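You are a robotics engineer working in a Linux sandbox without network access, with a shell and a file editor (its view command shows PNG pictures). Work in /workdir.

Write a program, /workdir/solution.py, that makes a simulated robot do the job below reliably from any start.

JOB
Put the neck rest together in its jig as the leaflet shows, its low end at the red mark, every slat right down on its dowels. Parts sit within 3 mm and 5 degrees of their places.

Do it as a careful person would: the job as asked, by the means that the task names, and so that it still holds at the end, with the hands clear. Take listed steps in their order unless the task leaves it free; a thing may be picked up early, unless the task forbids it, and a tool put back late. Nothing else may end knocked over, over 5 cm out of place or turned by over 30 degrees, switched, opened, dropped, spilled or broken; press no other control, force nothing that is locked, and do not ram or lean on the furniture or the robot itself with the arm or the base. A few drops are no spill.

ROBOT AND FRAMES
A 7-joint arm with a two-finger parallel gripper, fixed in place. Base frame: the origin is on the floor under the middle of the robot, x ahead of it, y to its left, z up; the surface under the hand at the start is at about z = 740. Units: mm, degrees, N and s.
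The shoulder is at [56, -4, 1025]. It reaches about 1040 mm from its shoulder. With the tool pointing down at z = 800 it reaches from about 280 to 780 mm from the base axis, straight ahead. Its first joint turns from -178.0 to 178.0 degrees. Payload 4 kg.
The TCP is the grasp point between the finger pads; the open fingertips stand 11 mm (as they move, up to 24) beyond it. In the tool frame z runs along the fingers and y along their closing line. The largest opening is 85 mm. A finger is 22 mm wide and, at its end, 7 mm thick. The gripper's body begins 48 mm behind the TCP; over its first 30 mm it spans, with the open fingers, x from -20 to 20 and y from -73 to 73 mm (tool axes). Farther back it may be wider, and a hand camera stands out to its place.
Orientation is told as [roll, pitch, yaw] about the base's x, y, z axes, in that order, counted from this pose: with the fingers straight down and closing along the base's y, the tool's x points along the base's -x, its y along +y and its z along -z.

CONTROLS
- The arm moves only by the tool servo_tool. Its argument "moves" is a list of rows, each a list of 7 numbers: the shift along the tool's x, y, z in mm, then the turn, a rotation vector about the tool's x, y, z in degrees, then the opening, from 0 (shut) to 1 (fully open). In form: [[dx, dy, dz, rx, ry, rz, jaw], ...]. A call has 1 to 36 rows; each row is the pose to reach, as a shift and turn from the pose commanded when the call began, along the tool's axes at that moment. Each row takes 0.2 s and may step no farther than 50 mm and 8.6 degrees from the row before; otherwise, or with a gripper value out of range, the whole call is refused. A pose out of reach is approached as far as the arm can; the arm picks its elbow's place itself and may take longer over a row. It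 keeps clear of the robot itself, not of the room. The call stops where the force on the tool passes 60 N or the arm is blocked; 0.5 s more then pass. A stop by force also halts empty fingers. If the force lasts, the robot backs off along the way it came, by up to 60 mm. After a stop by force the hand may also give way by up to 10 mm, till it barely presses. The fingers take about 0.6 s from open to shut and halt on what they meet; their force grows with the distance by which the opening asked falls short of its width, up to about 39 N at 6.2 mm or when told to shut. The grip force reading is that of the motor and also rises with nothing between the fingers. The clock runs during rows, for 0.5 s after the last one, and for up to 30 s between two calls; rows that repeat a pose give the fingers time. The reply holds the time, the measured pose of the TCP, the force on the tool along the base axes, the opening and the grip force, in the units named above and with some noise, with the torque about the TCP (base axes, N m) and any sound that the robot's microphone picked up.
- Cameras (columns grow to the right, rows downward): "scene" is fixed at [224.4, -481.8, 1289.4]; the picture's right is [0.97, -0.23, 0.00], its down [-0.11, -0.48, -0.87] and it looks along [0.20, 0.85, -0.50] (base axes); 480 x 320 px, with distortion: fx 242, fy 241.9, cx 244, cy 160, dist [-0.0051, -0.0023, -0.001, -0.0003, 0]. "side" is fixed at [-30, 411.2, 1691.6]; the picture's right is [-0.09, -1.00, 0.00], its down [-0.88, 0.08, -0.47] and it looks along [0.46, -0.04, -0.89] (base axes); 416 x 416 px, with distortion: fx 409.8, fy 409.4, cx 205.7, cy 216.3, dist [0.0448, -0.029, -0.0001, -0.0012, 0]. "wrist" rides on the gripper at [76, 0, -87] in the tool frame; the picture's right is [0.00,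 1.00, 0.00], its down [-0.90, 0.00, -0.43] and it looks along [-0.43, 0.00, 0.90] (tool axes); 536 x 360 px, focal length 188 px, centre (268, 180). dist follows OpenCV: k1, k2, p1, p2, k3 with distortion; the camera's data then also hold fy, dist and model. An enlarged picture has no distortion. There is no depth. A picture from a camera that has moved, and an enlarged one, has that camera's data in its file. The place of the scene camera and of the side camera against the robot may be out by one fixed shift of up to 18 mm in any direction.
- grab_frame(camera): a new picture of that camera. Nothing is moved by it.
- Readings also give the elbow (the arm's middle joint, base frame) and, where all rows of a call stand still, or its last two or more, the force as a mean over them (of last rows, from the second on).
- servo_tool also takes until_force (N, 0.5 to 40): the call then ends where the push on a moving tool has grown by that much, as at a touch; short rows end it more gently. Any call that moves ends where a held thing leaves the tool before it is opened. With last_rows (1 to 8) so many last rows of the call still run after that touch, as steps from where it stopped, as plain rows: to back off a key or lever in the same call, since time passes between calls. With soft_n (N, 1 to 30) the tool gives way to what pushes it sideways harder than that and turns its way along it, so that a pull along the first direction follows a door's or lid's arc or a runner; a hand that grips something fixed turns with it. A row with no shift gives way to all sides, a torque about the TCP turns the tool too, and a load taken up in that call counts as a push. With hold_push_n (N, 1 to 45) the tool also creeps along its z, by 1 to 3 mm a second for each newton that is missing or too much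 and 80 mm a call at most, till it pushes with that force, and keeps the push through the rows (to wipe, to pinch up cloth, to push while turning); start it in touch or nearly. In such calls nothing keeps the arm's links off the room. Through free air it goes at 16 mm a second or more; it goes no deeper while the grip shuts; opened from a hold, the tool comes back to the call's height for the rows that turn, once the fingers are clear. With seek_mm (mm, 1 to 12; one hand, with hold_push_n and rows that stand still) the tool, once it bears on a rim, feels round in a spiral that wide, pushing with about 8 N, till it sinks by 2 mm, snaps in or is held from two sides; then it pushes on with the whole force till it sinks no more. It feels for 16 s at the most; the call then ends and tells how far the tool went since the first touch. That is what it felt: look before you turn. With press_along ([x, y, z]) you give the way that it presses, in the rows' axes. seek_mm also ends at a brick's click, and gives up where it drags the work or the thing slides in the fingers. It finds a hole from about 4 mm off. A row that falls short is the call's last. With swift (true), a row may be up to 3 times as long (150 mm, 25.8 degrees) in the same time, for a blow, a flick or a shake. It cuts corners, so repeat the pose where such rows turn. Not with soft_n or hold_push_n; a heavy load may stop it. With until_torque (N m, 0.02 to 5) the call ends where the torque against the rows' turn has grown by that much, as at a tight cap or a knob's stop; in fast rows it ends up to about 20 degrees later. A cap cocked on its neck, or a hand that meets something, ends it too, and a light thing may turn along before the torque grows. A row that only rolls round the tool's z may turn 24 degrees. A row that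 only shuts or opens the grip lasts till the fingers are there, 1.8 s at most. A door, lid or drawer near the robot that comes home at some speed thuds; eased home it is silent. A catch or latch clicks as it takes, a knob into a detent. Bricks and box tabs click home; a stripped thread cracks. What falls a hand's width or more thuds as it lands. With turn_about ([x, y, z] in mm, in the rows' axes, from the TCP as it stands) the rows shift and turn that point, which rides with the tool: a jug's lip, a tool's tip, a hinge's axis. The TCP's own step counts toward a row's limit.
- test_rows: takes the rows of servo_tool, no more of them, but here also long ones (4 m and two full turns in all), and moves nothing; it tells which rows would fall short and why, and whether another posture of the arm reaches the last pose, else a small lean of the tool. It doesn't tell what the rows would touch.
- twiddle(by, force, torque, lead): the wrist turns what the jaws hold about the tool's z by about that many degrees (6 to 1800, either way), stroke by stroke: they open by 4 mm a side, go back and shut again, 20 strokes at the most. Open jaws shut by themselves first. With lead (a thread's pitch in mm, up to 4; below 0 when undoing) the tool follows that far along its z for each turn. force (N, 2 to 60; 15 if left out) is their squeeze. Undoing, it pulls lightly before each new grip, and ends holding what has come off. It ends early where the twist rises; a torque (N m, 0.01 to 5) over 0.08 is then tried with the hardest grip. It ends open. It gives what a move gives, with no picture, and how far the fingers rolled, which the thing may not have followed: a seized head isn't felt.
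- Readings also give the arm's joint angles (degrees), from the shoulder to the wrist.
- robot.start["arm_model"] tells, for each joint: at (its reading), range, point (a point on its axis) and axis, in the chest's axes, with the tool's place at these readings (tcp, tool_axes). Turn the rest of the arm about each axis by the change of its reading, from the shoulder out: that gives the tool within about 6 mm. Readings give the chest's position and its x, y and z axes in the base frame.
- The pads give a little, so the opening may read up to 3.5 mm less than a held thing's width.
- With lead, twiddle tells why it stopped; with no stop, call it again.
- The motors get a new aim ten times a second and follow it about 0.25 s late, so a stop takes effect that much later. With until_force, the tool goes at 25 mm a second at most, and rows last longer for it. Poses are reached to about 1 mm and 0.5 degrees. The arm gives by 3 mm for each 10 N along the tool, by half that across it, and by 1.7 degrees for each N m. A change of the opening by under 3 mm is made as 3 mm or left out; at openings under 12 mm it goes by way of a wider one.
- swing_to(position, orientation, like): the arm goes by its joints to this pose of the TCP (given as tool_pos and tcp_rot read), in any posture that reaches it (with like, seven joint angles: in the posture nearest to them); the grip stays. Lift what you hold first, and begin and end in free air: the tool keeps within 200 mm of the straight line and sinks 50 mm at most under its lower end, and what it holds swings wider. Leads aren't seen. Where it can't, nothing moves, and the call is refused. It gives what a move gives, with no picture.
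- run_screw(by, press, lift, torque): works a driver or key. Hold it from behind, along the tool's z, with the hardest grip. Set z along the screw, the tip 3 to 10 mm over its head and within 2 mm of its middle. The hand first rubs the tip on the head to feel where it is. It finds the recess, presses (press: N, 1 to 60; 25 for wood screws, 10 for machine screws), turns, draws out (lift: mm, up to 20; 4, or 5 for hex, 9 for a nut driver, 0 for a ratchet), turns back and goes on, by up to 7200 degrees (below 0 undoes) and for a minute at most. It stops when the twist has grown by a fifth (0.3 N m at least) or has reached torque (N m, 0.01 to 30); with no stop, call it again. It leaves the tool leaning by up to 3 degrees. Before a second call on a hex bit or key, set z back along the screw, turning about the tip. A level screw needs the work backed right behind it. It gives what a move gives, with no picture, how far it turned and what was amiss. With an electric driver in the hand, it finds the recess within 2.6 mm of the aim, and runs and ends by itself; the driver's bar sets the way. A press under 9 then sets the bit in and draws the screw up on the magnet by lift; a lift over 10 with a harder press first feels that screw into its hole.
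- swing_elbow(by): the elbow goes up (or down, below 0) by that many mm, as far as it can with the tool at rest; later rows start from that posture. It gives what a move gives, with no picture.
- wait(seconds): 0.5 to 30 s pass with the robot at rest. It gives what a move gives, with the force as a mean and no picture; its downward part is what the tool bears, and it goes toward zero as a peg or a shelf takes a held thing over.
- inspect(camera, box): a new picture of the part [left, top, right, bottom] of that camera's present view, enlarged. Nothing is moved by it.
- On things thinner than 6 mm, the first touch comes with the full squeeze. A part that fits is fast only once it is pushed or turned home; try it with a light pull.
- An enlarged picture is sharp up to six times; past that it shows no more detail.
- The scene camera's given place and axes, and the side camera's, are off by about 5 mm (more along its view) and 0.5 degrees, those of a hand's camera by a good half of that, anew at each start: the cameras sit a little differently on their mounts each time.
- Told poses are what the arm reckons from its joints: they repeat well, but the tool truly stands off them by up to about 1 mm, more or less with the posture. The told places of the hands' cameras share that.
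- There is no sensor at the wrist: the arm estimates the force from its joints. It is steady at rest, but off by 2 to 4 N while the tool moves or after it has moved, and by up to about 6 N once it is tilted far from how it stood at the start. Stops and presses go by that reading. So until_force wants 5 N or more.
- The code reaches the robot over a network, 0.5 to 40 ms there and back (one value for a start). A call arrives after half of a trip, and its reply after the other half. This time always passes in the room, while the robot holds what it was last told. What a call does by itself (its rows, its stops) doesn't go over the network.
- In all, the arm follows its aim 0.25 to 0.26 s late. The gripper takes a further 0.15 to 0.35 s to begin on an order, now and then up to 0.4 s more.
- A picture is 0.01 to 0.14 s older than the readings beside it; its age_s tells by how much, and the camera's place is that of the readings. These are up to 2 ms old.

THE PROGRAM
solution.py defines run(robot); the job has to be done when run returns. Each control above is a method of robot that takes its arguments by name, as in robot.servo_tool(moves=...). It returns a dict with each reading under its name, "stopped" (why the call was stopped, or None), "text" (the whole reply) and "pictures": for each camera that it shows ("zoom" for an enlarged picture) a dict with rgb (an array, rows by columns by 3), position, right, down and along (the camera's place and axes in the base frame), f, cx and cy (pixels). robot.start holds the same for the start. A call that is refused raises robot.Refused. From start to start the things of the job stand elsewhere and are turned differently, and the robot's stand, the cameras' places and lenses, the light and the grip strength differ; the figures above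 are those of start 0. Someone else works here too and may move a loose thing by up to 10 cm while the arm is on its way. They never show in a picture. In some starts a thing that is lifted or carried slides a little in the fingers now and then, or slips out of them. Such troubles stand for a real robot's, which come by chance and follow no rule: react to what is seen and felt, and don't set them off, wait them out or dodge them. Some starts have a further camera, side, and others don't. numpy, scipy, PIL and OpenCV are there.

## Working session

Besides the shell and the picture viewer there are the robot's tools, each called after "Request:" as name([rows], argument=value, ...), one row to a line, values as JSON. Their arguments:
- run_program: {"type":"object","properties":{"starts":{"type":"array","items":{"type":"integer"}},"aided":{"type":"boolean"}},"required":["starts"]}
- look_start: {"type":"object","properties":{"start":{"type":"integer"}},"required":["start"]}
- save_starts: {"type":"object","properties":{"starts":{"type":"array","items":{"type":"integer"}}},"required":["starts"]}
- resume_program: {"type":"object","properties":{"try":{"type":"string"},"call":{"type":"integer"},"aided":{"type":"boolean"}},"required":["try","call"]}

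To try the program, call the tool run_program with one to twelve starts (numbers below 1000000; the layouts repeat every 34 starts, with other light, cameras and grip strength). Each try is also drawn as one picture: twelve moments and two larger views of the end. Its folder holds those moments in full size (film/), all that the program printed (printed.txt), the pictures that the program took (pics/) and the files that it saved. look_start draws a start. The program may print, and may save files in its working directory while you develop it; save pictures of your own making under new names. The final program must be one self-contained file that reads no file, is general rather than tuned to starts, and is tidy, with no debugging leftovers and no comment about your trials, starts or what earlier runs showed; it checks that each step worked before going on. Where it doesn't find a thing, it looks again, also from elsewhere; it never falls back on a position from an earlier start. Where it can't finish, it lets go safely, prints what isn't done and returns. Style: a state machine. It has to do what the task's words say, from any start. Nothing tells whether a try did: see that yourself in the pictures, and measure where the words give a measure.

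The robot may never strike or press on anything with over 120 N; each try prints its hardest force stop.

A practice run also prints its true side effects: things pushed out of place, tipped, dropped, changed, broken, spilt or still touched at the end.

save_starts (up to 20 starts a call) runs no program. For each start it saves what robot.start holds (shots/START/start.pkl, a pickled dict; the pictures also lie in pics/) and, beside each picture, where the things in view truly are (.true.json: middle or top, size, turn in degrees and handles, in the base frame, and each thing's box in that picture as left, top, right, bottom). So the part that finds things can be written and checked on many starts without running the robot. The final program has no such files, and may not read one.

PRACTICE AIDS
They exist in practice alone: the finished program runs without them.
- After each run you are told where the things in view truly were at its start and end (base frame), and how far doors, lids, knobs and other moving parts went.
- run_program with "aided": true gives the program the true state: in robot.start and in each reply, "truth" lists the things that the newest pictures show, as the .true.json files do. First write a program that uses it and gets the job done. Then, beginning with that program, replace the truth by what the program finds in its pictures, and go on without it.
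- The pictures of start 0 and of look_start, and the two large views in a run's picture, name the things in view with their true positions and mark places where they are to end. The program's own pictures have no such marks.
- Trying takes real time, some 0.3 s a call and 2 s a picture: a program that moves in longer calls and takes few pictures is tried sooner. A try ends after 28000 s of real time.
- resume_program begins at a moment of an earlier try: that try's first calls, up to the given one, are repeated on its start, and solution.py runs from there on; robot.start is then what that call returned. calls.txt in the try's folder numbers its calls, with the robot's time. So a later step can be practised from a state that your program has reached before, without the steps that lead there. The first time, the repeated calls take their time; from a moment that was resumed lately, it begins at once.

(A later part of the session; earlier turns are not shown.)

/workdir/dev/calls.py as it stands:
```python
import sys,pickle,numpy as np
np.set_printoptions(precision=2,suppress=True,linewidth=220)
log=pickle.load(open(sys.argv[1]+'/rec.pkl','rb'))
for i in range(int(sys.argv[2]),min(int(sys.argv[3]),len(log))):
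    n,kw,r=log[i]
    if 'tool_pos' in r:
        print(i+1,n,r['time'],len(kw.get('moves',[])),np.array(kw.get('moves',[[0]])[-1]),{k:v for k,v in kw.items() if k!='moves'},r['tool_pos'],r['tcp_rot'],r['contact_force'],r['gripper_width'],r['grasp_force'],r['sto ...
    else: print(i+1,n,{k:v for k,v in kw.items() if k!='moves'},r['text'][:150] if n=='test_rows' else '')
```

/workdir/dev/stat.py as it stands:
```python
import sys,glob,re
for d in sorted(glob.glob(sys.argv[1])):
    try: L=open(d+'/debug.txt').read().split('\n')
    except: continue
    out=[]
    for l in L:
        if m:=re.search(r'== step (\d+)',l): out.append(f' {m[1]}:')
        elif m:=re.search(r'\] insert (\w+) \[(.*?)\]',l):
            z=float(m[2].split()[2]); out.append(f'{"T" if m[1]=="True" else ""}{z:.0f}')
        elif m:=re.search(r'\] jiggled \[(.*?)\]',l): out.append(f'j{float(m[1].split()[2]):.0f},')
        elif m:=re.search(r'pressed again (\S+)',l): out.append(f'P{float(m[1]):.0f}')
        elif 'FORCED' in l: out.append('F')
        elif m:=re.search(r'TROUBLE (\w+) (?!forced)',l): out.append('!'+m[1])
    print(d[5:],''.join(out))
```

View /workdir/view/a.png

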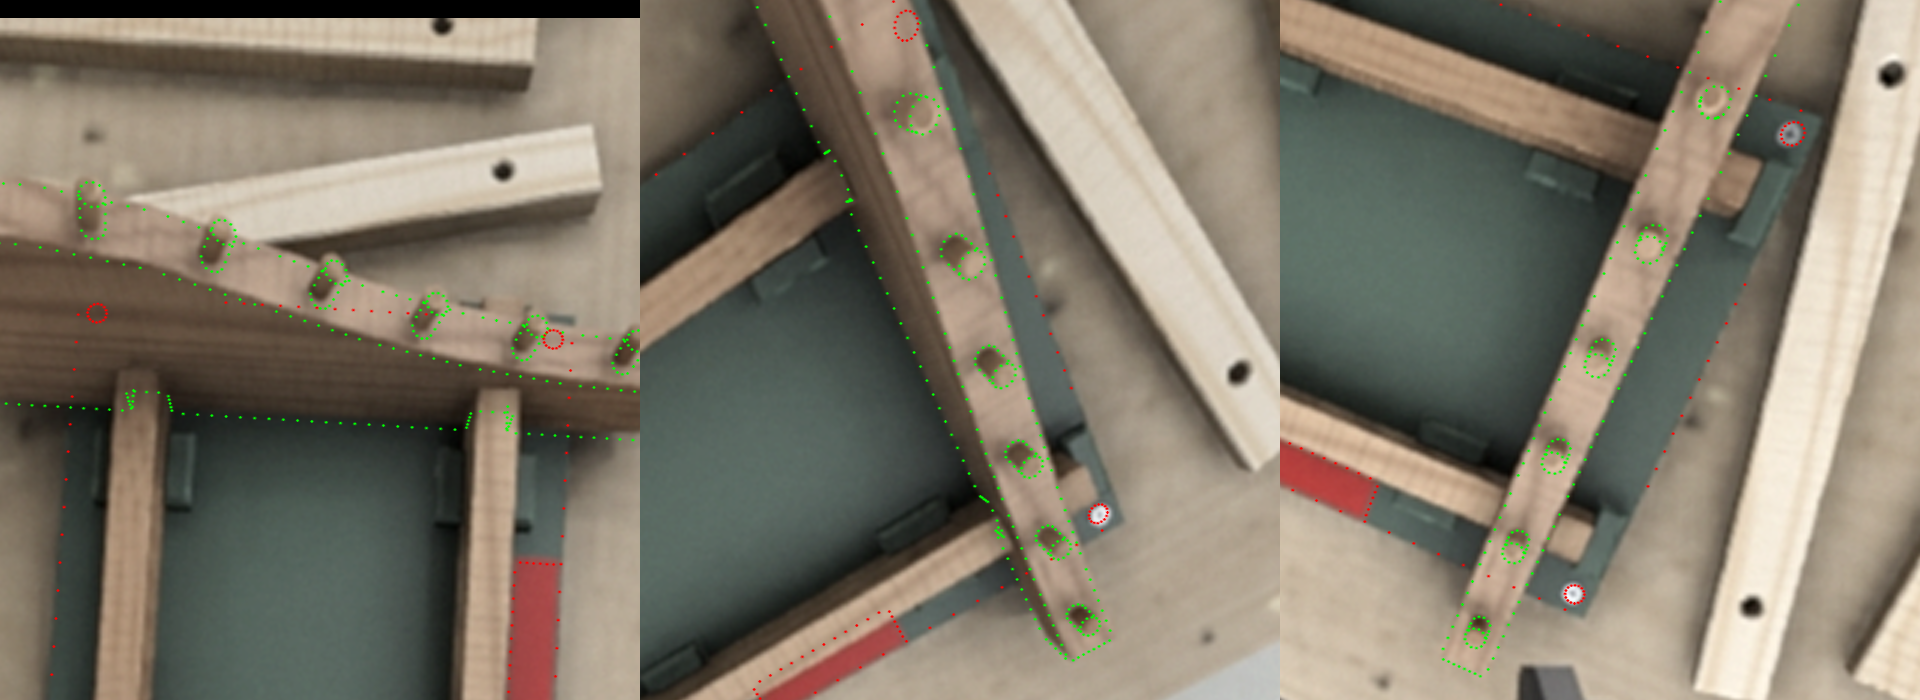

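```bash
cd /workdir; for r in 016_start10 024_start10 026_start10 016_start12 019_start19 024_start17 026_start27 026_start5; do echo $r; grep -E "\] (insert|jiggled|AIM|== step|pressed)" runs/$r/debug.txt | sed -E 's/ roll.*hand/ hand/' | awk '/== step/{s=$4; next} s>=4' | cut -c1-110 | grep -v "pressed" | head -16; done
```

```text
016_start10
024_start10
[374] insert True [ 0.1   0.15  7.97  0.01  0.27 -0.  ] [2.3, 2.1, 3.0] [35.1, 33.8, 54.1, 137.5, -25.8, 14.0,
[452] insert True [ 0.24 -0.13 15.35 -0.22  0.14 -0.  ] [1.3, 2.0, 1.6] [-80.9, 46.1, -58.7, 117.0, 27.7, 39.4
[453] jiggled [-0.92 -0.71  7.51  0.17  0.08 -0.09] [-1.3, 0.4, 9.3] None
[475] insert False [-0.02  0.86  8.99  0.2  -0.7   0.03] [1.2, 3.8, 3.5] [35.5, 34.4, 50.5, 135.9, -41.3, 2.5,
[575] insert False [ 0.12  0.49  7.04 -0.04  0.11 -0.24] [3.8, 2.7, 1.4] [-63.0, 33.4, -28.3, 116.6, -8.6, 37.
[597] insert False [-0.72 -0.68  8.61  0.13  0.32 -0.05] [0.7, 1.5, 5.3] [-55.2, 29.9, -34.7, 125.4, 28.1, 11.
[637] insert True [ 0.53  0.74 14.48  0.08 -0.15  0.19] [-0.8, 2.3, 1.5] [35.2, 33.2, 50.8, 127.3, -16.9, 6.2,
[638] jiggled [ 0.47  0.69 14.27  0.21 -0.23 -0.49] [-4.5, 4.0, 9.1] None
[644] insert True [-0.26  0.31 13.97  0.01 -0.17 -0.17] [-2.4, 2.3, 2.6] [35.5, 33.4, 51.1, 127.2, -17.6, 6.6,
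[645] jiggled [-0.9   1.05  7.33  0.1  -0.32 -0.5 ] [-2.4, 2.6, 8.6] None
[678] insert True [ 0.13  0.15 15.66  0.04 -0.07  0.03] [-0.1, 2.8, 1.1] [-58.0, 33.4, -28.5, 110.1, -20.7, 33
[679] jiggled [ 0.15  0.49 10.76 -0.07 -0.28 -0.72] [0.5, 1.6, 5.5] None
[709] insert False [-0.42  0.32  8.42  0.1   0.65 -0.11] [0.6, 1.7, 3.4] [-50.2, 33.4, -11.6, 106.9, -36.7, 44
[740] insert True [ 0.2  -0.55 13.02 -0.14 -0.09 -0.14] [2.0, 5.0, 0.4] [41.2, 36.2, 60.1, 127.5, -48.7, 10.6,
[741] jiggled [ 0.94 -0.43  6.89 -0.05  0.02 -0.46] [-2.7, 4.7, 11.5] None
[769] insert False [-0.17 -0.65  9.67 -0.31  0.15 -0.27] [-1.4, 2.2, 6.2] [-58.3, 34.2, -28.6, 110.8, -22.2, 3
026_start10
016_start12
[123] insert False [ 1.01 -0.67  7.24 -0.22  0.04  0.06] [ 1.3  0.4 -0.6] [69.8, 29.8, 23.9, 124.6, 14.1, 25.9
[142] insert False [ 0.13  0.58  7.81 -0.02 -0.15 -0.18] [-0.1 -0.6  1. ] [73.7, 31.2, 28.7, 123.4, 12.7, 20.9
[162] insert False [ 0.28  0.13  7.93 -0.12 -0.12  0.  ] [ 0.8 -0.5  1.8] [82.9, 34.4, 42.4, 123.2, -12.4, 15.
[181] insert False [ 0.31  0.42  7.61  0.14 -0.11  0.25] [3.2 0.7 0.8] [83.3, 34.9, 43.2, 121.9, -15.5, 10.9, 
[202] insert False [ 0.28  0.44  7.27  0.08  0.04 -0.04] [1.3 0.  0.8] [86.0, 38.5, 50.2, 115.1, -30.5, 17.9, 
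[221] insert False [ 0.19  0.7   7.94 -0.08  0.06 -0.02] [2.8 0.3 1.8] [77.2, 42.4, 44.5, 94.1, -15.9, 41.4, -
[262] insert False [ 0.1   0.78  7.36  0.02 -0.07  0.16] [ 1.5 -1.7  0.9] [60.1, 49.5, 22.3, 66.7, 1.7, 66.3, 
019_start19
024_start17
[180] insert False [-0.24 -0.08  7.47  0.17  0.14 -0.07] [-0.2, -0.2, 1.3] [87.6, 44.6, 48.2, 104.9, -20.7, 40
[297] insert False [-0.02  0.09  7.35 -0.11  0.12 -0.1 ] [0.5, 1.2, 2.0] [85.1, 44.4, 44.7, 103.3, -18.4, 35.6
[317] insert False [-0.24  0.1   7.46  0.12  0.18  0.03] [1.9, 1.1, 0.1] [92.6, 50.2, 52.2, 100.7, -18.2, 33.1
[338] insert False [ 0.18  0.43  7.73  0.14  0.1  -0.09] [-2.2, 1.8, 0.1] [82.4, 43.4, 40.6, 101.6, -12.6, 23.
[492] insert False [0.14 0.64 7.8  0.25 0.05 0.1 ] [1.6, 1.5, 0.6] [86.6, 50.0, 53.9, 93.4, -33.1, 34.0, -75.7
[512] insert False [ 0.29  0.62  8.15 -0.04 -0.01 -0.13] [1.6, 1.5, 1.6] [70.3, 51.6, 34.5, 68.6, -9.4, 54.9, 
[549] insert False [0.37 0.16 8.05 0.07 0.54 0.12] [0.1, -0.3, 2.3] [55.5, 67.4, 16.1, 24.8, 2.7, 89.7, -93.5]
026_start27
026_start5
```

```bash
cd /workdir; python3 dev/stat.py 'runs/02[4-7]*' | cut -c1-900; grep -n -E "pressed again" runs/027_start27/debug.txt runs/027_start5/debug.txt | head; ls runs/027_start27 | head -20
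```

```text
024_start10  0:F 0: 0:T2j-2, 1:T3j-1, 2:F 2:!take 2:!take 2:!approach 2: 2:T11j-3, 3:-1 4:!approach 2:!insert!recover 2:-1 4:T8 5:!approach 5:!approach 5:F 5:T15j8, 6:9 7:F 7: 5:7 7:9 8:F 8:T14j14,T14j7,P7!press 8:T16j11,P9!press 8:8P9!press 8:T13j7,P7!press 8:10j3, 9:T15j15,T14j0, 10:!approach 10:T15j15,T15j15,T15j15,
024_start14  0:F 0: 0:!insert 0: 0:1 1:-0 2:-0 3:F 3: 3:-0 4:8 5:F 5:8 6:7 7:F 4:!approach!search!search 4:!approach!search!search 4:!approach!search!search 4:!approach!search!search 4:!approach!search!search 4:!approach
024_start17  0:F 0:-0 1:-0 2:-0 3:F 3:-0 4:F 4:7 5:F 5: 5:!approach 5: 5: 5:7 6:7 7:8 8:F 8:!approach 8:!take 8:!carry_aside 8:!carry_aside 8: 8:!approach 8:!approach 8:8 9:8 10:!insert 10:8P0
024_start7  0:F 0:!take 0:!take 0: 0:1 1:!insert 1:T4j-0, 2:F 2: 2: 2:-1 3:-0 4:9 5:F 5: 5:8 6:8 7:F 7:8 8:7 9:F 9:7 10:7
026_start10  0:
026_start27  0:!approach 0:
026_start5  0:
027_start10  0:T8j-2, 1:T3j-2,j0, 2:T13j-1,!choose!choose!choose 2:T13j-1,!choose 2:T12j-0,!choose!choose!choose!choose!choose!choose 2:T14j9,j8,T26j0,j0,!choose!choose!choose 2:T28j14,j14,T14j0,!choose 2:T27j14,j13,T13j0,!choose 2:T14j-1,!choose!choose!choose!choose!choose 2:T28j2,!choose!choose!choose 2:T14j0,!choose 2:T12j-2,!choose 2:0 3: 2:T4j3, 3:T12j-2, 4:T15j0, 5:T14j-1, 6:8 7:8 8:T15j5, 9:T15j-0, 10:T16j1,
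027_start27  0:T10j-1, 1:T4j-1, 2:T13j-1, 3:T13j-1, 4:T15j0, 5:9j6, 6:T14j7,P7!press 6:T14j7,P8!press 6:T13j0, 7:T14j7,j7,9j-1,!verify 7:T16j6, 8:T14j5, 9:T13j-0, 10:9j-0,
027_start5  0:T9j-0, 1:T4j-1, 2:T14j-0, 3:T19j12,j11,T14j-2, 4:T15j8,j11,T18j18,j13,T14j-1, 5:T15j8,j8,P9!press 5:!take 5:!take 5:7!press 4:9j2,j6,10j3,j0,9j3,j4,!insert!carry_aside 2:!take 2:T34j27,j29,T29j26,j29,T28j26,j29,!insert 2:!approach 2:T29j29,j28,T27j26,j26,T26j26,j26,!insert 0: 0:T5j-1,j1, 1:T5j-0, 2:!approach 2:T14j7,j1, 3: 3:T14j-0, 4:T15j-0, 5:T15j8,j7,P9!press 5:T14j3, 6:T15j7,j7,8 7:7 8: 8:T15j3, 9:T15j1, 10:T15j0,
runs/027_start27/debug.txt:144:[178] pressed again 6.59
runs/027_start27/debug.txt:173:[213] pressed again 8.07
runs/027_start5/debug.txt:172:[199] pressed again 8.93
runs/027_start5/debug.txt:769:[688] pressed again 8.87
astray_188_pale.pkl
astray_223_pale.pkl
astray_287_pale.pkl
calls.txt
debug.txt
film
film.png
pics
printed.txt
rec.pkl
solution.py
```

```bash
cd /workdir; sed -n 150,175p runs/027_start5/debug.txt | cut -c1-230; python3 dev/calls.py runs/027_start5 186 202; sed -n 1,2p runs/027_start5/debug.txt | cut -c1-200; sed -n 126,146p runs/027_start27/debug.txt | cut -c1-230;  python3 dev/calls.py runs/027_start27 166 180
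```

```text
[178] approach [ 0.48  0.29 -0.   -0.   -0.   -0.03] 0.64 [-78.4, 45.2, -24.7, 75.5, 2.1, 52.8, 58.1]
[180] approach [-0.6   0.04 -0.   -0.   -0.   -0.01] 0.77 [-73.2, 54.6, -22.1, 75.6, 4.0, 42.4, 56.6]
[182] down [-0.05  0.13  0.14 -0.23 -0.2   0.09] 40.0
[183] shut 28.9 25.7 [-0.02  0.23  0.05 -0.23 -0.2   0.09]
[184] taken [-0.25 -0.02 -0.   -0.   -0.   -0.  ] 0.75
[184] HELD dark [ 437.37 -514.57  746.99] 177.45 0.0
[184]    truth dark drilled slat in part [0.35 0.45 1.01] in tool [-0.02  0.45 -1.06] 177.0 0
[184] slide [-0.  0.  0.]
[185] AIM OFF [-1.5  -2.13  0.   -0.   -0.   -0.62]
[187] in hand [ 0.   -0.01 -0.08] 0.62 [-0.21 -0.07 -0.16  0.01 -0.16 -0.05] 0.61 28.9
[187] HELD dark [ 387.25 -148.65  825.83] -90.31 10.2
[187]    truth dark drilled slat in part [ 0.35 -0.21  0.21] in tool [-0.27 -0.21 -0.31] -90.0 10
[189] insert True [-0.59  0.51 15.2   0.12 -0.08 -0.1 ] [1.0, 2.2, -0.6] [-78.7, 42.8, -53.8, 117.9, 21.5, 36.8, 106.3]
[190] jiggled [ 2.58 -0.16  8.01  0.39 -2.05 -0.93] [0.1, 1.0, 2.2] seek stopped in row 6: it sank and bears again, or is held from two sides; the commanded pose is now the measured one
[191] in hand [-0.01 -0.05 -0.29] 0.48 [ 0.46 -0.03 -0.46 -0.01 -1.41 -0.13] 0.43 28.9
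[191] HELD dark [ 392.9  -150.04  804.63] -91.84 10.54
[191]    truth dark drilled slat in part [-0.03  0.17  0.35] in tool [ 0.14  0.17 -0.32] -92.0 11
[192] jiggled [ 2.61  0.69  7.67  0.28 -1.92 -1.33] [-1.1, 3.6, 11.3] jiggle None
[193] in hand [-0.01 -0.04 -4.21] 0.37 [ 0.36  0.14 -2.44  0.03 -0.2   0.25] 0.35 28.9
[193] HELD dark [ 394.52 -150.23  800.29] -92.21 10.41
[193]    truth dark drilled slat in part [-0.08  0.32  4.73] in tool [ 1.53  0.34 -4.48] -92.0 11
[198] pressed 9.06
[199] pressed again 8.93
[200] TROUBLE press the part is not right down in its place time: 407.5 | tool_pos: [384.0, -157.4, 849.9] | tcp_rot: [11.1, 16.0, -88.7] | contact_force: [1.6, 2.1, -0.8] | mean force: [1.48, 1.89, -0.61] | moment: [-0.13, 0.23, 
[202] elbow [-86.0, 35.2, -61.6, 117.1, 16.3, 43.9, 107.8] [-53.0, 21.4, -12.5, 118.1, -20.9, 45.4, 146.3]
[202] route 17.0 5.0 33 39
187 inspect {'camera': 'wrist', 'box': [106, 0, 428, 216]} 
188 servo_tool 381.9 3 [-1.86  2.08  8.74  0.12  0.11  0.33  0.  ] {} [387.5, -155.2, 837.4] [10.8, 17.6, -87.5] [0.2, 0.3, -1.8] 28.9 26.2 None
189 servo_tool 383.6 7 [-4.34 -0.41 12.8   0.14  0.08 -0.06  0.  ] {'until_force': 10} [388.6, -154.8, 831.7] [10.8, 17.6, -87.5] [1.0, 2.2, -0.6] 28.9 26.0 stopped in row 6: the force on the tool changed by as much as was asked; the commanded pose now lies on the row's line, as far along as the tool got
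190 servo_tool 390.0 6 [0. 0. 0. 0. 0. 0. 0.] {'hold_push_n': 12, 'press_along': [-0.30626171228609833, -0.0030000016157302354, 0.9519955592594588], 'seek_mm': 5} [388.9, -157.0, 824.7] [11.0, 15.8, -88.6] [0.1, 1.0, 2.2] 28.9 25.7 stopped in row 6: it sank and bears again, or is held from two sides; the commanded pose is now the measured one
191 inspect {'camera': 'wrist', 'box': [106, 0, 428, 216]} 
192 servo_tool 394.1 18 [ 0. -0. -0. -0. -0. -0.  0.] {'hold_push_n': 12, 'press_along': [-0.30626171228609833, -0.0030000016157301613, 0.9519955592594584]} [389.8, -157.1, 824.5] [10.9, 16.0, -89.0] [-1.1, 3.6, 11.3] 28.9 26.1 None
193 inspect {'camera': 'wrist', 'box': [106, 0, 428, 216]} 
194 servo_tool 396.3 4 [0.   0.   0.   0.   0.   0.   0.39] {} [390.2, -157.2, 824.7] [10.9, 16.0, -89.0] [3.7, 1.4, -0.7] 32.8 0.1 None
195 servo_tool 397.6 4 [  5.61   0.   -19.2    0.     0.     0.     0.39] {} [385.7, -157.0, 839.8] [10.9, 16.0, -88.5] [0.2, 0.0, -2.6] 33.3 0.1 None
196 servo_tool 399.5 4 [0. 0. 0. 0. 0. 0. 0.] {} [385.8, -157.0, 839.8] [10.9, 16.0, -88.5] [0.2, 0.0, -2.6] 0.0 20.5 None
197 servo_tool 400.8 11 [-6.61 -0.2  23.05  0.    0.    0.    0.  ] {'until_force': 15} [386.0, -157.7, 838.9] [10.9, 16.0, -88.5] [0.2, 2.2, -0.2] 0.0 20.0 stopped in row 4: the force on the tool changed by as much as was asked; the commanded pose now lies on the row's line, as far along as the tool got
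198 servo_tool 402.1 11 [-6.36 -0.19 22.17  0.    0.    0.    0.  ] {'until_force': 15} [386.0, -157.7, 838.9] [10.9, 16.0, -88.5] [0.9, 1.1, -0.1] 0.0 20.7 stopped in row 4: the force on the tool changed by as much as was asked; the commanded pose now lies on the row's line, as far along as the tool got
199 servo_tool 406.2 18 [ 0.  0.  0. -0.  0.  0.  0.] {'hold_push_n': 12, 'press_along': [-0.27569273241260245, -0.008319758071597879, 0.9612098100417534]} [386.3, -157.6, 838.8] [11.2, 15.8, -88.7] [-2.0, 4.0, 13.8] 0.0 16.4 None
200 servo_tool 407.5 4 [  4.35   0.22 -15.4    0.     0.     0.     0.  ] {} [384.0, -157.4, 849.9] [11.1, 16.0, -88.7] [1.6, 2.1, -0.8] 0.0 20.7 None
201 servo_tool 408.8 4 [ 11.22   0.   -38.39   0.     0.     0.     0.  ] {} [376.5, -156.9, 889.6] [11.1, 15.9, -88.8] [0.7, 1.1, -1.7] 0.0 20.4 None
202 swing_elbow 411.3 0 [0] {'by': 200} [376.4, -156.7, 889.2] [11.1, 16.0, -88.7] [0.9, 0.8, -0.1] 0.0 20.1 None
[19] jig0 [ 474.51 -149.31  753.17] -0.02 [-1.7   1.38  7.15  0.19 -0.01 -0.01] [0.69 0.67] [-48.4, 22.3, -27.6, 115.8, 10.1, 39.2, 15.5]
[22] jig [ 474.4  -149.27  751.51] -0.02 [-1.67  0.88  8.7   0.2  -0.01 -0.  ] [0.69 0.67]
[160] approach [-0.59  0.5  -0.   -0.    0.    0.02] 0.48 [23.8, 28.6, 0.1, 102.9, -12.8, 32.5, 32.9]
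[162] approach [-0.19  0.35 -0.    0.    0.   -0.03] 0.46 [24.2, 42.1, -2.3, 100.3, -13.5, 21.4, 33.5]
[163] down [ 0.53 -0.62  0.64 -0.12  0.   -0.23] 39.9
[164] shut 28.7 28.5 [ 0.46 -0.62  0.4  -0.12  0.   -0.23]
[165] taken [ 1.27  0.69 -0.   -0.    0.    0.09] 0.8
[165] HELD pale [556.86 283.66 747.43] 47.21 0.0
[165]    truth pale drilled slat in part [0.34 0.13 0.57] in tool [ 0.51 -0.12 -0.44] 47.0 0
[165] slide [ 0.  0. -0.]
[166] AIM OFF [-2.39  1.03 -0.   -0.   -0.    0.8 ]
[168] in hand [-0.    0.04 -0.14] 0.72 [-0.02  0.03  0.02 -0.01  0.08  0.02] 0.72 28.7
[168] HELD pale [374.34 439.86 836.83] 135.29 16.31
[168]    truth pale drilled slat in part [ 1.04 -0.6  -0.  ] in tool [0.99 0.6  0.33] 135.0 16
[170] insert True [ 1.44 -0.24 13.96  0.25 -0.44  0.3 ] [-3.2, 1.5, -0.6] [21.7, 41.7, -32.8, 102.3, 6.1, 25.3, 88.9]
[171] jiggled [ 0.37 -4.18  6.77 -0.17 -0.44 -2.77] [-2.3, -0.8, 8.2] seek None
[172] in hand [ 0.02 -0.26 -3.11] 0.14 [ 3.1  -0.43 -1.31 -0.08 -0.98  0.81] 0.49 29.0
[172] HELD pale [379.59 450.58 812.82] 133.88 16.32
[172]    truth pale drilled slat in part [-1.36  0.15  2.35] in tool [-0.61 -0.13 -2.65] 134.0 17
[177] pressed 6.84
[178] pressed again 6.59
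[179] TROUBLE press the part is not right down in its place time: 380.6 | tool_pos: [377.6, 432.3, 856.5] | tcp_rot: [16.8, 18.4, -42.8] | contact_force: [-0.8, 0.6, -1.0] | mean force: [-1.11, 0.55, -1.1] | moment: [-0.03, 0.05, 
[181] elbow [18.0, 34.7, -37.1, 103.5, 4.9, 29.9, 83.9] [31.6, 30.4, -16.2, 104.0, -20.0, 31.5, 105.7]
167 servo_tool 346.0 26 [  16.56 -233.4   -70.27   14.82   12.39  -87.22    0.  ] {} [376.4, 430.1, 856.2] [17.3, 17.5, -39.3] [-3.0, 0.9, -0.4] 28.7 28.7 None
168 inspect {'camera': 'wrist', 'box': [107, 0, 428, 216]} 
169 servo_tool 347.2 3 [-2.62 -0.4  10.3   0.36 -0.46 -0.1   0.  ] {} [377.7, 433.1, 845.5] [17.0, 16.8, -39.4] [-2.4, 0.9, -1.0] 28.7 28.9 None
170 servo_tool 349.1 7 [-4.38 -0.35 12.22  0.09  0.24  0.02  0.  ] {'until_force': 10} [378.5, 435.0, 839.2] [16.7, 17.4, -39.0] [-3.2, 1.5, -0.6] 28.7 28.9 stopped in row 7: the force on the tool changed by as much as was asked; the commanded pose now lies on the row's line, as far along as the tool got
171 servo_tool 367.0 6 [0. 0. 0. 0. 0. 0. 0.] {'hold_push_n': 12, 'press_along': [-0.30941249034402557, -0.0029000007762439457, 0.950935949885716], 'seek_mm': 5} [382.9, 437.9, 833.2] [17.2, 18.2, -41.8] [-2.3, -0.8, 8.2] 29.0 28.5 None
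172 inspect {'camera': 'wrist', 'box': [107, 0, 428, 216]} 
173 servo_tool 369.0 4 [0.   0.   0.   0.   0.   0.   0.39] {} [383.1, 438.1, 833.4] [17.2, 18.2, -41.9] [-1.0, 0.9, -1.3] 33.2 0.0 None
174 servo_tool 370.3 4 [  6.51   0.   -18.91   0.     0.     0.     0.39] {} [378.8, 433.7, 848.0] [16.7, 18.4, -42.8] [0.4, -0.8, -1.8] 33.2 0.2 None
175 servo_tool 372.2 4 [0. 0. 0. 0. 0. 0. 0.] {} [378.8, 433.7, 848.0] [16.7, 18.4, -42.8] [0.4, -0.8, -1.8] 0.0 22.8 None
176 servo_tool 373.8 11 [-7.15  0.06 21.53  0.    0.    0.    0.  ] {'until_force': 15} [379.4, 434.4, 846.4] [16.7, 18.4, -42.8] [-0.3, 0.1, 0.5] 0.0 19.3 stopped in row 5: the force on the tool changed by as much as was asked; the commanded pose now lies on the row's line, as far along as the tool got
177 servo_tool 375.2 10 [-6.59  0.06 19.83  0.    0.    0.    0.  ] {'until_force': 15} [379.3, 434.3, 846.3] [16.7, 18.4, -42.8] [-0.6, -1.7, 0.7] 0.0 19.0 stopped in row 5: the force on the tool changed by as much as was asked; the commanded pose now lies on the row's line, as far along as the tool got
178 servo_tool 379.3 18 [ 0.  0.  0.  0.  0. -0.  0.] {'hold_push_n': 12, 'press_along': [-0.315309394734131, 0.0027624097831069937, 0.9489849075114873]} [380.2, 435.2, 846.4] [17.1, 18.3, -42.7] [-2.9, -2.4, 10.5] 0.0 19.0 None
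179 servo_tool 380.6 4 [  5.03   0.06 -15.19   0.     0.    -0.     0.  ] {} [377.6, 432.3, 856.5] [16.8, 18.4, -42.8] [-0.8, 0.6, -1.0] 0.0 22.3 None
180 servo_tool 381.9 4 [ 13.13   0.   -37.78   0.    -0.    -0.     0.  ] {} [368.7, 424.7, 894.8] [16.9, 18.4, -42.8] [-2.3, 1.6, -1.2] 0.0 22.9 None
```

```bash
cd /workdir; sed -n 175,345p runs/027_start5/debug.txt | grep -v -E "   flat|   confirm|route|elbow" | cut -c1-200
```

```text
[210] in place pale [ 0.02 -0.43 -0.03 -0.    0.01 -0.1 ] 0.36
[210] in place pale [ 0.05 -1.07  0.    0.   -0.   -0.13] 0.41
[210] astray dark [ 386.87 -152.67  781.82] 90.61 -9.76 0.2 [0.11 0.1  0.1  0.08 0.08 0.08]
[210] rediscover dark []
[214] astray dark [467.23 200.4  776.66] -0.05 80.49 0.23 [0.15 0.11 0.   0.   0.   0.  ]
[214] rediscover dark [(array([467.23, 193.01, 777.9 ]), 80, 0.23)]
[214] survey [('dark', [-5.0, 340.0, -12.0]), ('pale', [-19.0, 278.0, -12.0]), ('pale', [25.0, -256.0, -12.0]), ('pale', [-4.0, -307.0, -12.0]), ('pale', [-42.0, -478.0, -12.0]), ('dark', [-7.0, 350.0
[214] == step 5 dark [467.23 200.4  776.66] roll 80.49 hand [-7.45 26.84  7.5 ] [ 0.31 -0.95 -0.  ] 25.0 15.53 False 90 50
[216] approach [-18.78  -0.45   2.64   0.    -0.01  -0.  ] 0.17 [32.6, 20.1, -15.9, 110.8, 32.8, 49.5, -67.6]
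[218] approach [-0.01  0.08 -0.47 -0.    0.06  0.01] 0.0 [34.5, 31.0, -8.8, 117.7, 47.4, 32.9, -80.6]
[220] down [-0.47  0.23  0.02  0.15 -0.09 -0.24] 24.7
[221] shut 0.0 20.9 [-0.47  0.23  0.02  0.15 -0.09 -0.24]
[228] in place pale [ 0.07  0.65  0.   -0.   -0.    0.09] 0.42
[228] astray dark [463.03 194.25 760.3 ] 179.68 -75.57 0.14 [0.11 0.11 0.09 0.08 0.05 0.  ]
[228] rediscover dark []
[232] astray dark [467.34 197.12 777.61] 179.94 -68.16 0.18 [0.21 0.19 0.17 0.   0.   0.  ]
[232] rediscover dark []
[236] astray dark [0. 0. 0. 0. 0. 0.]
[236] rediscover dark []
[241] astray dark [0.24 0.14 0.08 0.   0.   0.  ]
[241] rediscover dark []
[246] astray dark [0.2  0.19 0.18 0.15 0.01 0.  ]
[246] rediscover dark []
[252] astray dark [466.45 194.45 756.63] 179.99 -59.78 0.16 [0.16 0.15 0.15 0.11 0.1  0.08]
[252] rediscover dark []
[256] astray dark [0. 0. 0. 0. 0. 0.]
[256] rediscover dark []
[260] astray dark [ 393.47 -149.93  795.52] -92.33 12.76 0.57 [0.29 0.11 0.07 0.07 0.07 0.06]
[260] rediscover dark [(array([ 391.83, -149.41,  802.82]), 13, 0.57)]
[260] survey [('dark', [-5.0, 340.0, -12.0]), ('pale', [-19.0, 278.0, -12.0]), ('pale', [25.0, -256.0, -12.0]), ('pale', [-4.0, -307.0, -12.0]), ('pale', [-42.0, -478.0, -12.0]), ('dark', [-81.0, -1.0
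[260] == step 5 dark [ 393.47 -149.93  795.52] roll 12.76 hand [42.26 -0.   34.25] [-0.31  0.   -0.95] 33.0 14.95 True 0 0
[262] approach [-0.05  1.93 -0.43 -0.01 -0.02 -0.11] 0.38 [-45.2, 15.9, 9.4, 109.5, -24.2, 61.2, 157.2]
[264] approach [-4.58 -0.19  0.34 -0.   -0.01 -0.04] 0.0 [-43.6, 26.3, 3.6, 119.0, -32.3, 41.0, 162.5]
[266] down [ 0.85 -0.22  0.26  0.12 -0.    0.05] 32.8
[267] shut 29.1 25.9 [ 0.78 -0.29  0.11 -0.28 -0.29 -0.02]
[268] taken [-0.35 -0.32  0.1  -0.   -0.01 -0.06] 0.0
[274] straightened [-20.5, 13.1, 1.8, 88.4, -0.3, 78.6, 0.7] None
[278] in place pale [ 0.1  -0.43 -0.03  0.    0.01 -0.13] 0.38
[278] in place pale [ 0.02 -0.61  0.    0.    0.   -0.11] 0.45
[278] astray dark [0.09 0.08 0.07 0.06 0.06 0.06]
[278] rediscover dark [(array([ 391.55, -149.23,  803.63]), 13, 0.46)]
[278] survey [('dark', [-5.0, 340.0, -12.0]), ('pale', [-19.0, 278.0, -12.0]), ('pale', [25.0, -256.0, -12.0]), ('pale', [-4.0, -307.0, -12.0]), ('pale', [-42.0, -478.0, -12.0]), ('dark', [-81.0, -1.0
[278] == step 5 dark [ 393.25 -149.77  796.35] roll 13.3 hand [44.93 -0.   34.45] [-0.42  0.   -0.91] 33.0 14.59 True 0 0
[280] approach [-0.41  1.2  -0.26 -0.02 -0.05 -0.23] 0.47 [-69.8, 23.2, -17.1, 103.3, -18.1, 64.4, 153.6]
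[282] approach [-0.62  0.36 -0.04  0.    0.01  0.05] 0.33 [-64.4, 31.6, -19.3, 114.2, -20.4, 44.1, 153.7]
[283] down [-0.75  0.12  0.26  0.    0.05  0.03] 33.3
[284] shut 29.1 25.5 [-0.77  0.16  0.05  0.    0.05  0.03]
[285] taken [-1.61  0.    0.1   0.01  0.02  0.1 ] 0.21
[285] HELD dark [ 393.36 -147.51  803.2 ] -92.58 13.81
[285]    truth dark drilled slat in part [2.61 0.14 1.64] in tool [-1.67  0.14 -2.6 ] -93.0 11
[285] slide [-0. -0.  0.]
[286] AIM OFF [-2.39  1.03  0.    0.   -0.    0.8 ]
[289] in hand [-0.02 -1.02 -6.21] 0.18 [ 2.93 -1.23 -6.06  0.04  0.83  0.9 ] 0.55 29.1
[289] HELD dark [ 393.11 -148.01  820.5 ] 91.54 10.04
[289]    truth dark drilled slat in part [-2.06  0.37  4.59] in tool [ 3.77  0.33 -3.34] 93.0 12
[291] insert False [ 0.31  0.41  7.49  0.09 -0.13 -0.2 ] [-0.2, 0.4, 2.1] [39.6, 29.6, 48.6, 137.0, 9.4, 11.6, -98.7]
[295] pressed -3.12
[304] in place pale [-0.42  0.48  0.03  0.    0.08 -1.17] 0.04
[304] in place pale [-0.27  0.28  0.    0.   -0.   -0.02] 0.46
[304] astray dark [ 389.26 -156.89  803.7 ] -90.3 4.27 0.4 [0.41 0.4  0.4  0.33 0.32 0.29]
[304] rediscover dark [(array([ 388.72, -154.07,  810.63]), 4, 0.4)]
[304] astray pale [ 460.8  -182.11  798.52] 5.83 -1.84 0.37 [0.39 0.39 0.38 0.38 0.38 0.38]
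[304] rediscover pale [(array([ 460.72, -181.87,  806.01]), -2, 0.37)]
[304] survey [('dark', [-5.0, 340.0, -12.0]), ('pale', [-19.0, 278.0, -12.0]), ('pale', [25.0, -256.0, -12.0]), ('pale', [-4.0, -307.0, -12.0]), ('pale', [-42.0, -478.0, -12.0]), ('dark', [-85.0, -8.0
[304] == step 4 pale [ 460.8  -182.11  798.52] roll -1.84 hand [-7.26  0.   27.75] [ 0.31 -0.   -0.95] 39.0 3.55 True 0 0
[306] approach [-0.85  0.02  0.01 -0.    0.   -0.  ] 0.56 [-36.7, 13.2, -2.4, 121.1, -18.3, 31.8, 55.0]
[308] approach [ 1.04 -0.06 -0.01  0.   -0.    0.  ] 0.72 [-36.9, 24.6, -6.4, 122.1, -22.2, 19.1, 57.6]
[311] down [-1.2  -0.34  0.   -0.17 -0.03  0.02] 40.0
[312] shut 28.9 25.5 [-0.17  0.18 -0.06 -0.27 -0.03  0.02]
[313] taken [-0.43  0.12  0.01  0.   -0.    0.04] 0.79
[313] HELD pale [ 460.95 -182.2   805.88] 5.79 1.93
[313]    truth pale drilled slat in part [ 0.06  0.22 -0.87] in tool [-0.21 -0.22  0.85] -174.0 2
[313] slide [0. 0. 0.]
[314] AIM OFF [ 2.08 -1.56  0.    0.    0.   -0.87]
[316] in hand [-0.    0.04  0.59] 0.72 [ 0.52 -0.   -0.09  0.    0.01 -0.04] 0.75 28.9
[316] HELD pale [ 353.23 -150.33  821.93] -91.06 3.77
[316]    truth pale drilled slat in part [ 0.67 -0.21  0.09] in tool [0.67 0.21 0.12] 89.0 4
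[318] insert False [ 0.64  0.41  9.2   0.26 -0.28 -0.07] [0.1, 2.3, 5.0] [22.5, 28.2, 43.2, 136.9, -10.7, 13.2, -65.6]
[319] jiggled [-0.66 -0.3   2.38  0.36 -0.45  1.78] [-0.2, 2.3, 0.7] seek stopped in row 6: it sank and bears again, or is held from two sides; the commanded pose is now the measured one
[320] in hand [0.08 0.68 5.09] 0.05 [ 1.68  0.33  6.55  0.15 -8.8  -0.2 ] 0.37 29.1
[320] HELD pale [ 355.51 -150.98  801.09] -89.97 10.29
[320]    truth pale drilled slat in part [-0.8   0.09 -5.05] in tool [-1.59 -0.12  4.86] 90.0 17
[321] jiggled [ 1.11 -0.22  6.13  0.37 -9.13  1.77] [-1.8, 1.3, 9.2] jiggle None
[322] in hand [0.87 0.4  1.38] 0.22 [-0.88  0.24  0.2   0.01 -5.33  0.34] 0.34 29.1
[322] HELD pale [ 355.69 -149.56  798.2 ] -89.78 15.06
[322]    truth pale drilled slat in part [ 0.34 -0.03 -4.44] in tool [0.04 0.01 4.45] 90.0 20
[324] in hand [0.   0.06 0.76] 0.32 [ 0.24 -0.24 -1.93  0.02 -2.32  0.13] 0.36 29.1
[324] HELD pale [ 355.37 -152.14  819.04] -91.08 4.31
[324]    truth pale drilled slat in part [ 0.86 -0.75 -5.  ] in tool [0.53 0.72 5.05] 89.0 7
[326] insert False [ 0.48  0.12  9.78 -0.09 -0.57  0.04] [0.0, 2.0, 5.3] [-8.0, 24.4, 21.5, 131.9, -18.2, 21.0, -46.9]
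[327] jiggled [-2.63 -4.66  2.86 -0.19  0.12 -0.12] [1.5, 0.8, 5.8] seek None
[328] in hand [-0.01  0.27  4.06] 0.05 [ 0.37 -0.32  1.27  0.11 -7.65 -0.16] 0.23 28.9
[328] HELD pale [ 350.99 -147.92  795.98] -91.61 8.34
[328]    truth pale drilled slat in part [ 0.55 -0.25 -4.08] in tool [0.82 0.22 4.04] 88.0 15
[329] jiggled [-1.87 -5.43  0.46 -0.08 -7.73 -0.26] [0.4, 3.0, 11.4] jiggle None
[330] in hand [0.11 0.06 0.81] 0.2 [-0.19 -0.04  0.2   0.01 -4.6   0.34] 0.31 29.1
[330] HELD pale [ 350.76 -147.46  792.36] -91.6 12.82
[330]    truth pale drilled slat in part [ 0.79  0.03 -3.62] in tool [ 1.31 -0.06  3.47] 88.0 17
[332] in hand [-0.    0.01  0.08] 0.28 [ 0.31 -0.18 -1.53  0.02 -2.2   0.08] 0.3 29.1
[332] HELD pale [ 354.01 -151.37  817.59] -90.79 3.79
[332]    truth pale drilled slat in part [ 0.64 -0.24 -3.59] in tool [1.16 0.21 3.46] 89.0 7
[334] insert False [ 0.42  0.47  9.3  -0.08 -0.5   0.07] [-0.4, 1.7, 2.9] [-26.9, 27.2, 11.5, 125.5, -26.2, 32.5, -30.7]
[335] jiggled [ 0.05  1.08  3.45  0.21 -0.34 -0.59] [1.0, 1.0, 1.0] seek stopped in row 6: it sank and bears again, or is held from two sides; the commanded pose is now the measured one
[336] in hand [0.02 0.32 4.37] 0.04 [-0.5  -0.23  1.26  0.09 -8.25 -0.02] 0.24 28.9
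[336] HELD pale [ 356.7  -149.66  796.94] -92.07 9.43
[336]    truth pale drilled slat in part [ 1.72  0.06 -4.26] in tool [ 2.87 -0.1   3.58] 87.0 15
[337] jiggled [ 0.09  1.79  4.14  0.46 -8.49 -0.47] [-0.9, 0.0, 11.3] jiggle None
[338] in hand [ 0.51  0.28 -4.48] 0.06 [ 1.96 -0.01 -5.04 -0.05 -5.84 -0.59] 0.34 29.1
[338] HELD pale [ 357.98 -152.17  791.61] -93.01 14.82
[338]    truth pale drilled slat in part [1.14 0.16 1.13] in tool [ 0.62 -0.14 -1.48] 87.0 15
[339] put down at [  15. -195.  -12.] 0.0 0.0
[344] set [-32.8, 58.2, -0.4, 57.8, 11.1, 79.2, 29.3]
[344] HELD pale [ 498.33 -349.45  797.26] -0.07 4.0
[354] in place pale [ 0.35  0.31  0.   -0.   -0.    0.19] 0.03
[354] in place cheek [-0.93  0.07 -0.    0.   -0.    0.03] 0.04
[354] in place pale [ 0.38 -0.64 -0.   -0.    0.   -0.94] 0.04
[354] astray pale [0. 0. 0. 0. 0. 0.]
[354] rediscover pale [(array([ 467.85, -498.22,  747.01]), 0, 0.29)]
[354] astray pale [0. 0. 0. 0. 0. 0.]
[354] rediscover pale []
[354] astray cheek [ 579.97 -304.6   757.37] -82.04 0.11 0.29 [0.12 0.09 0.07 0.07 0.06 0.05]
```

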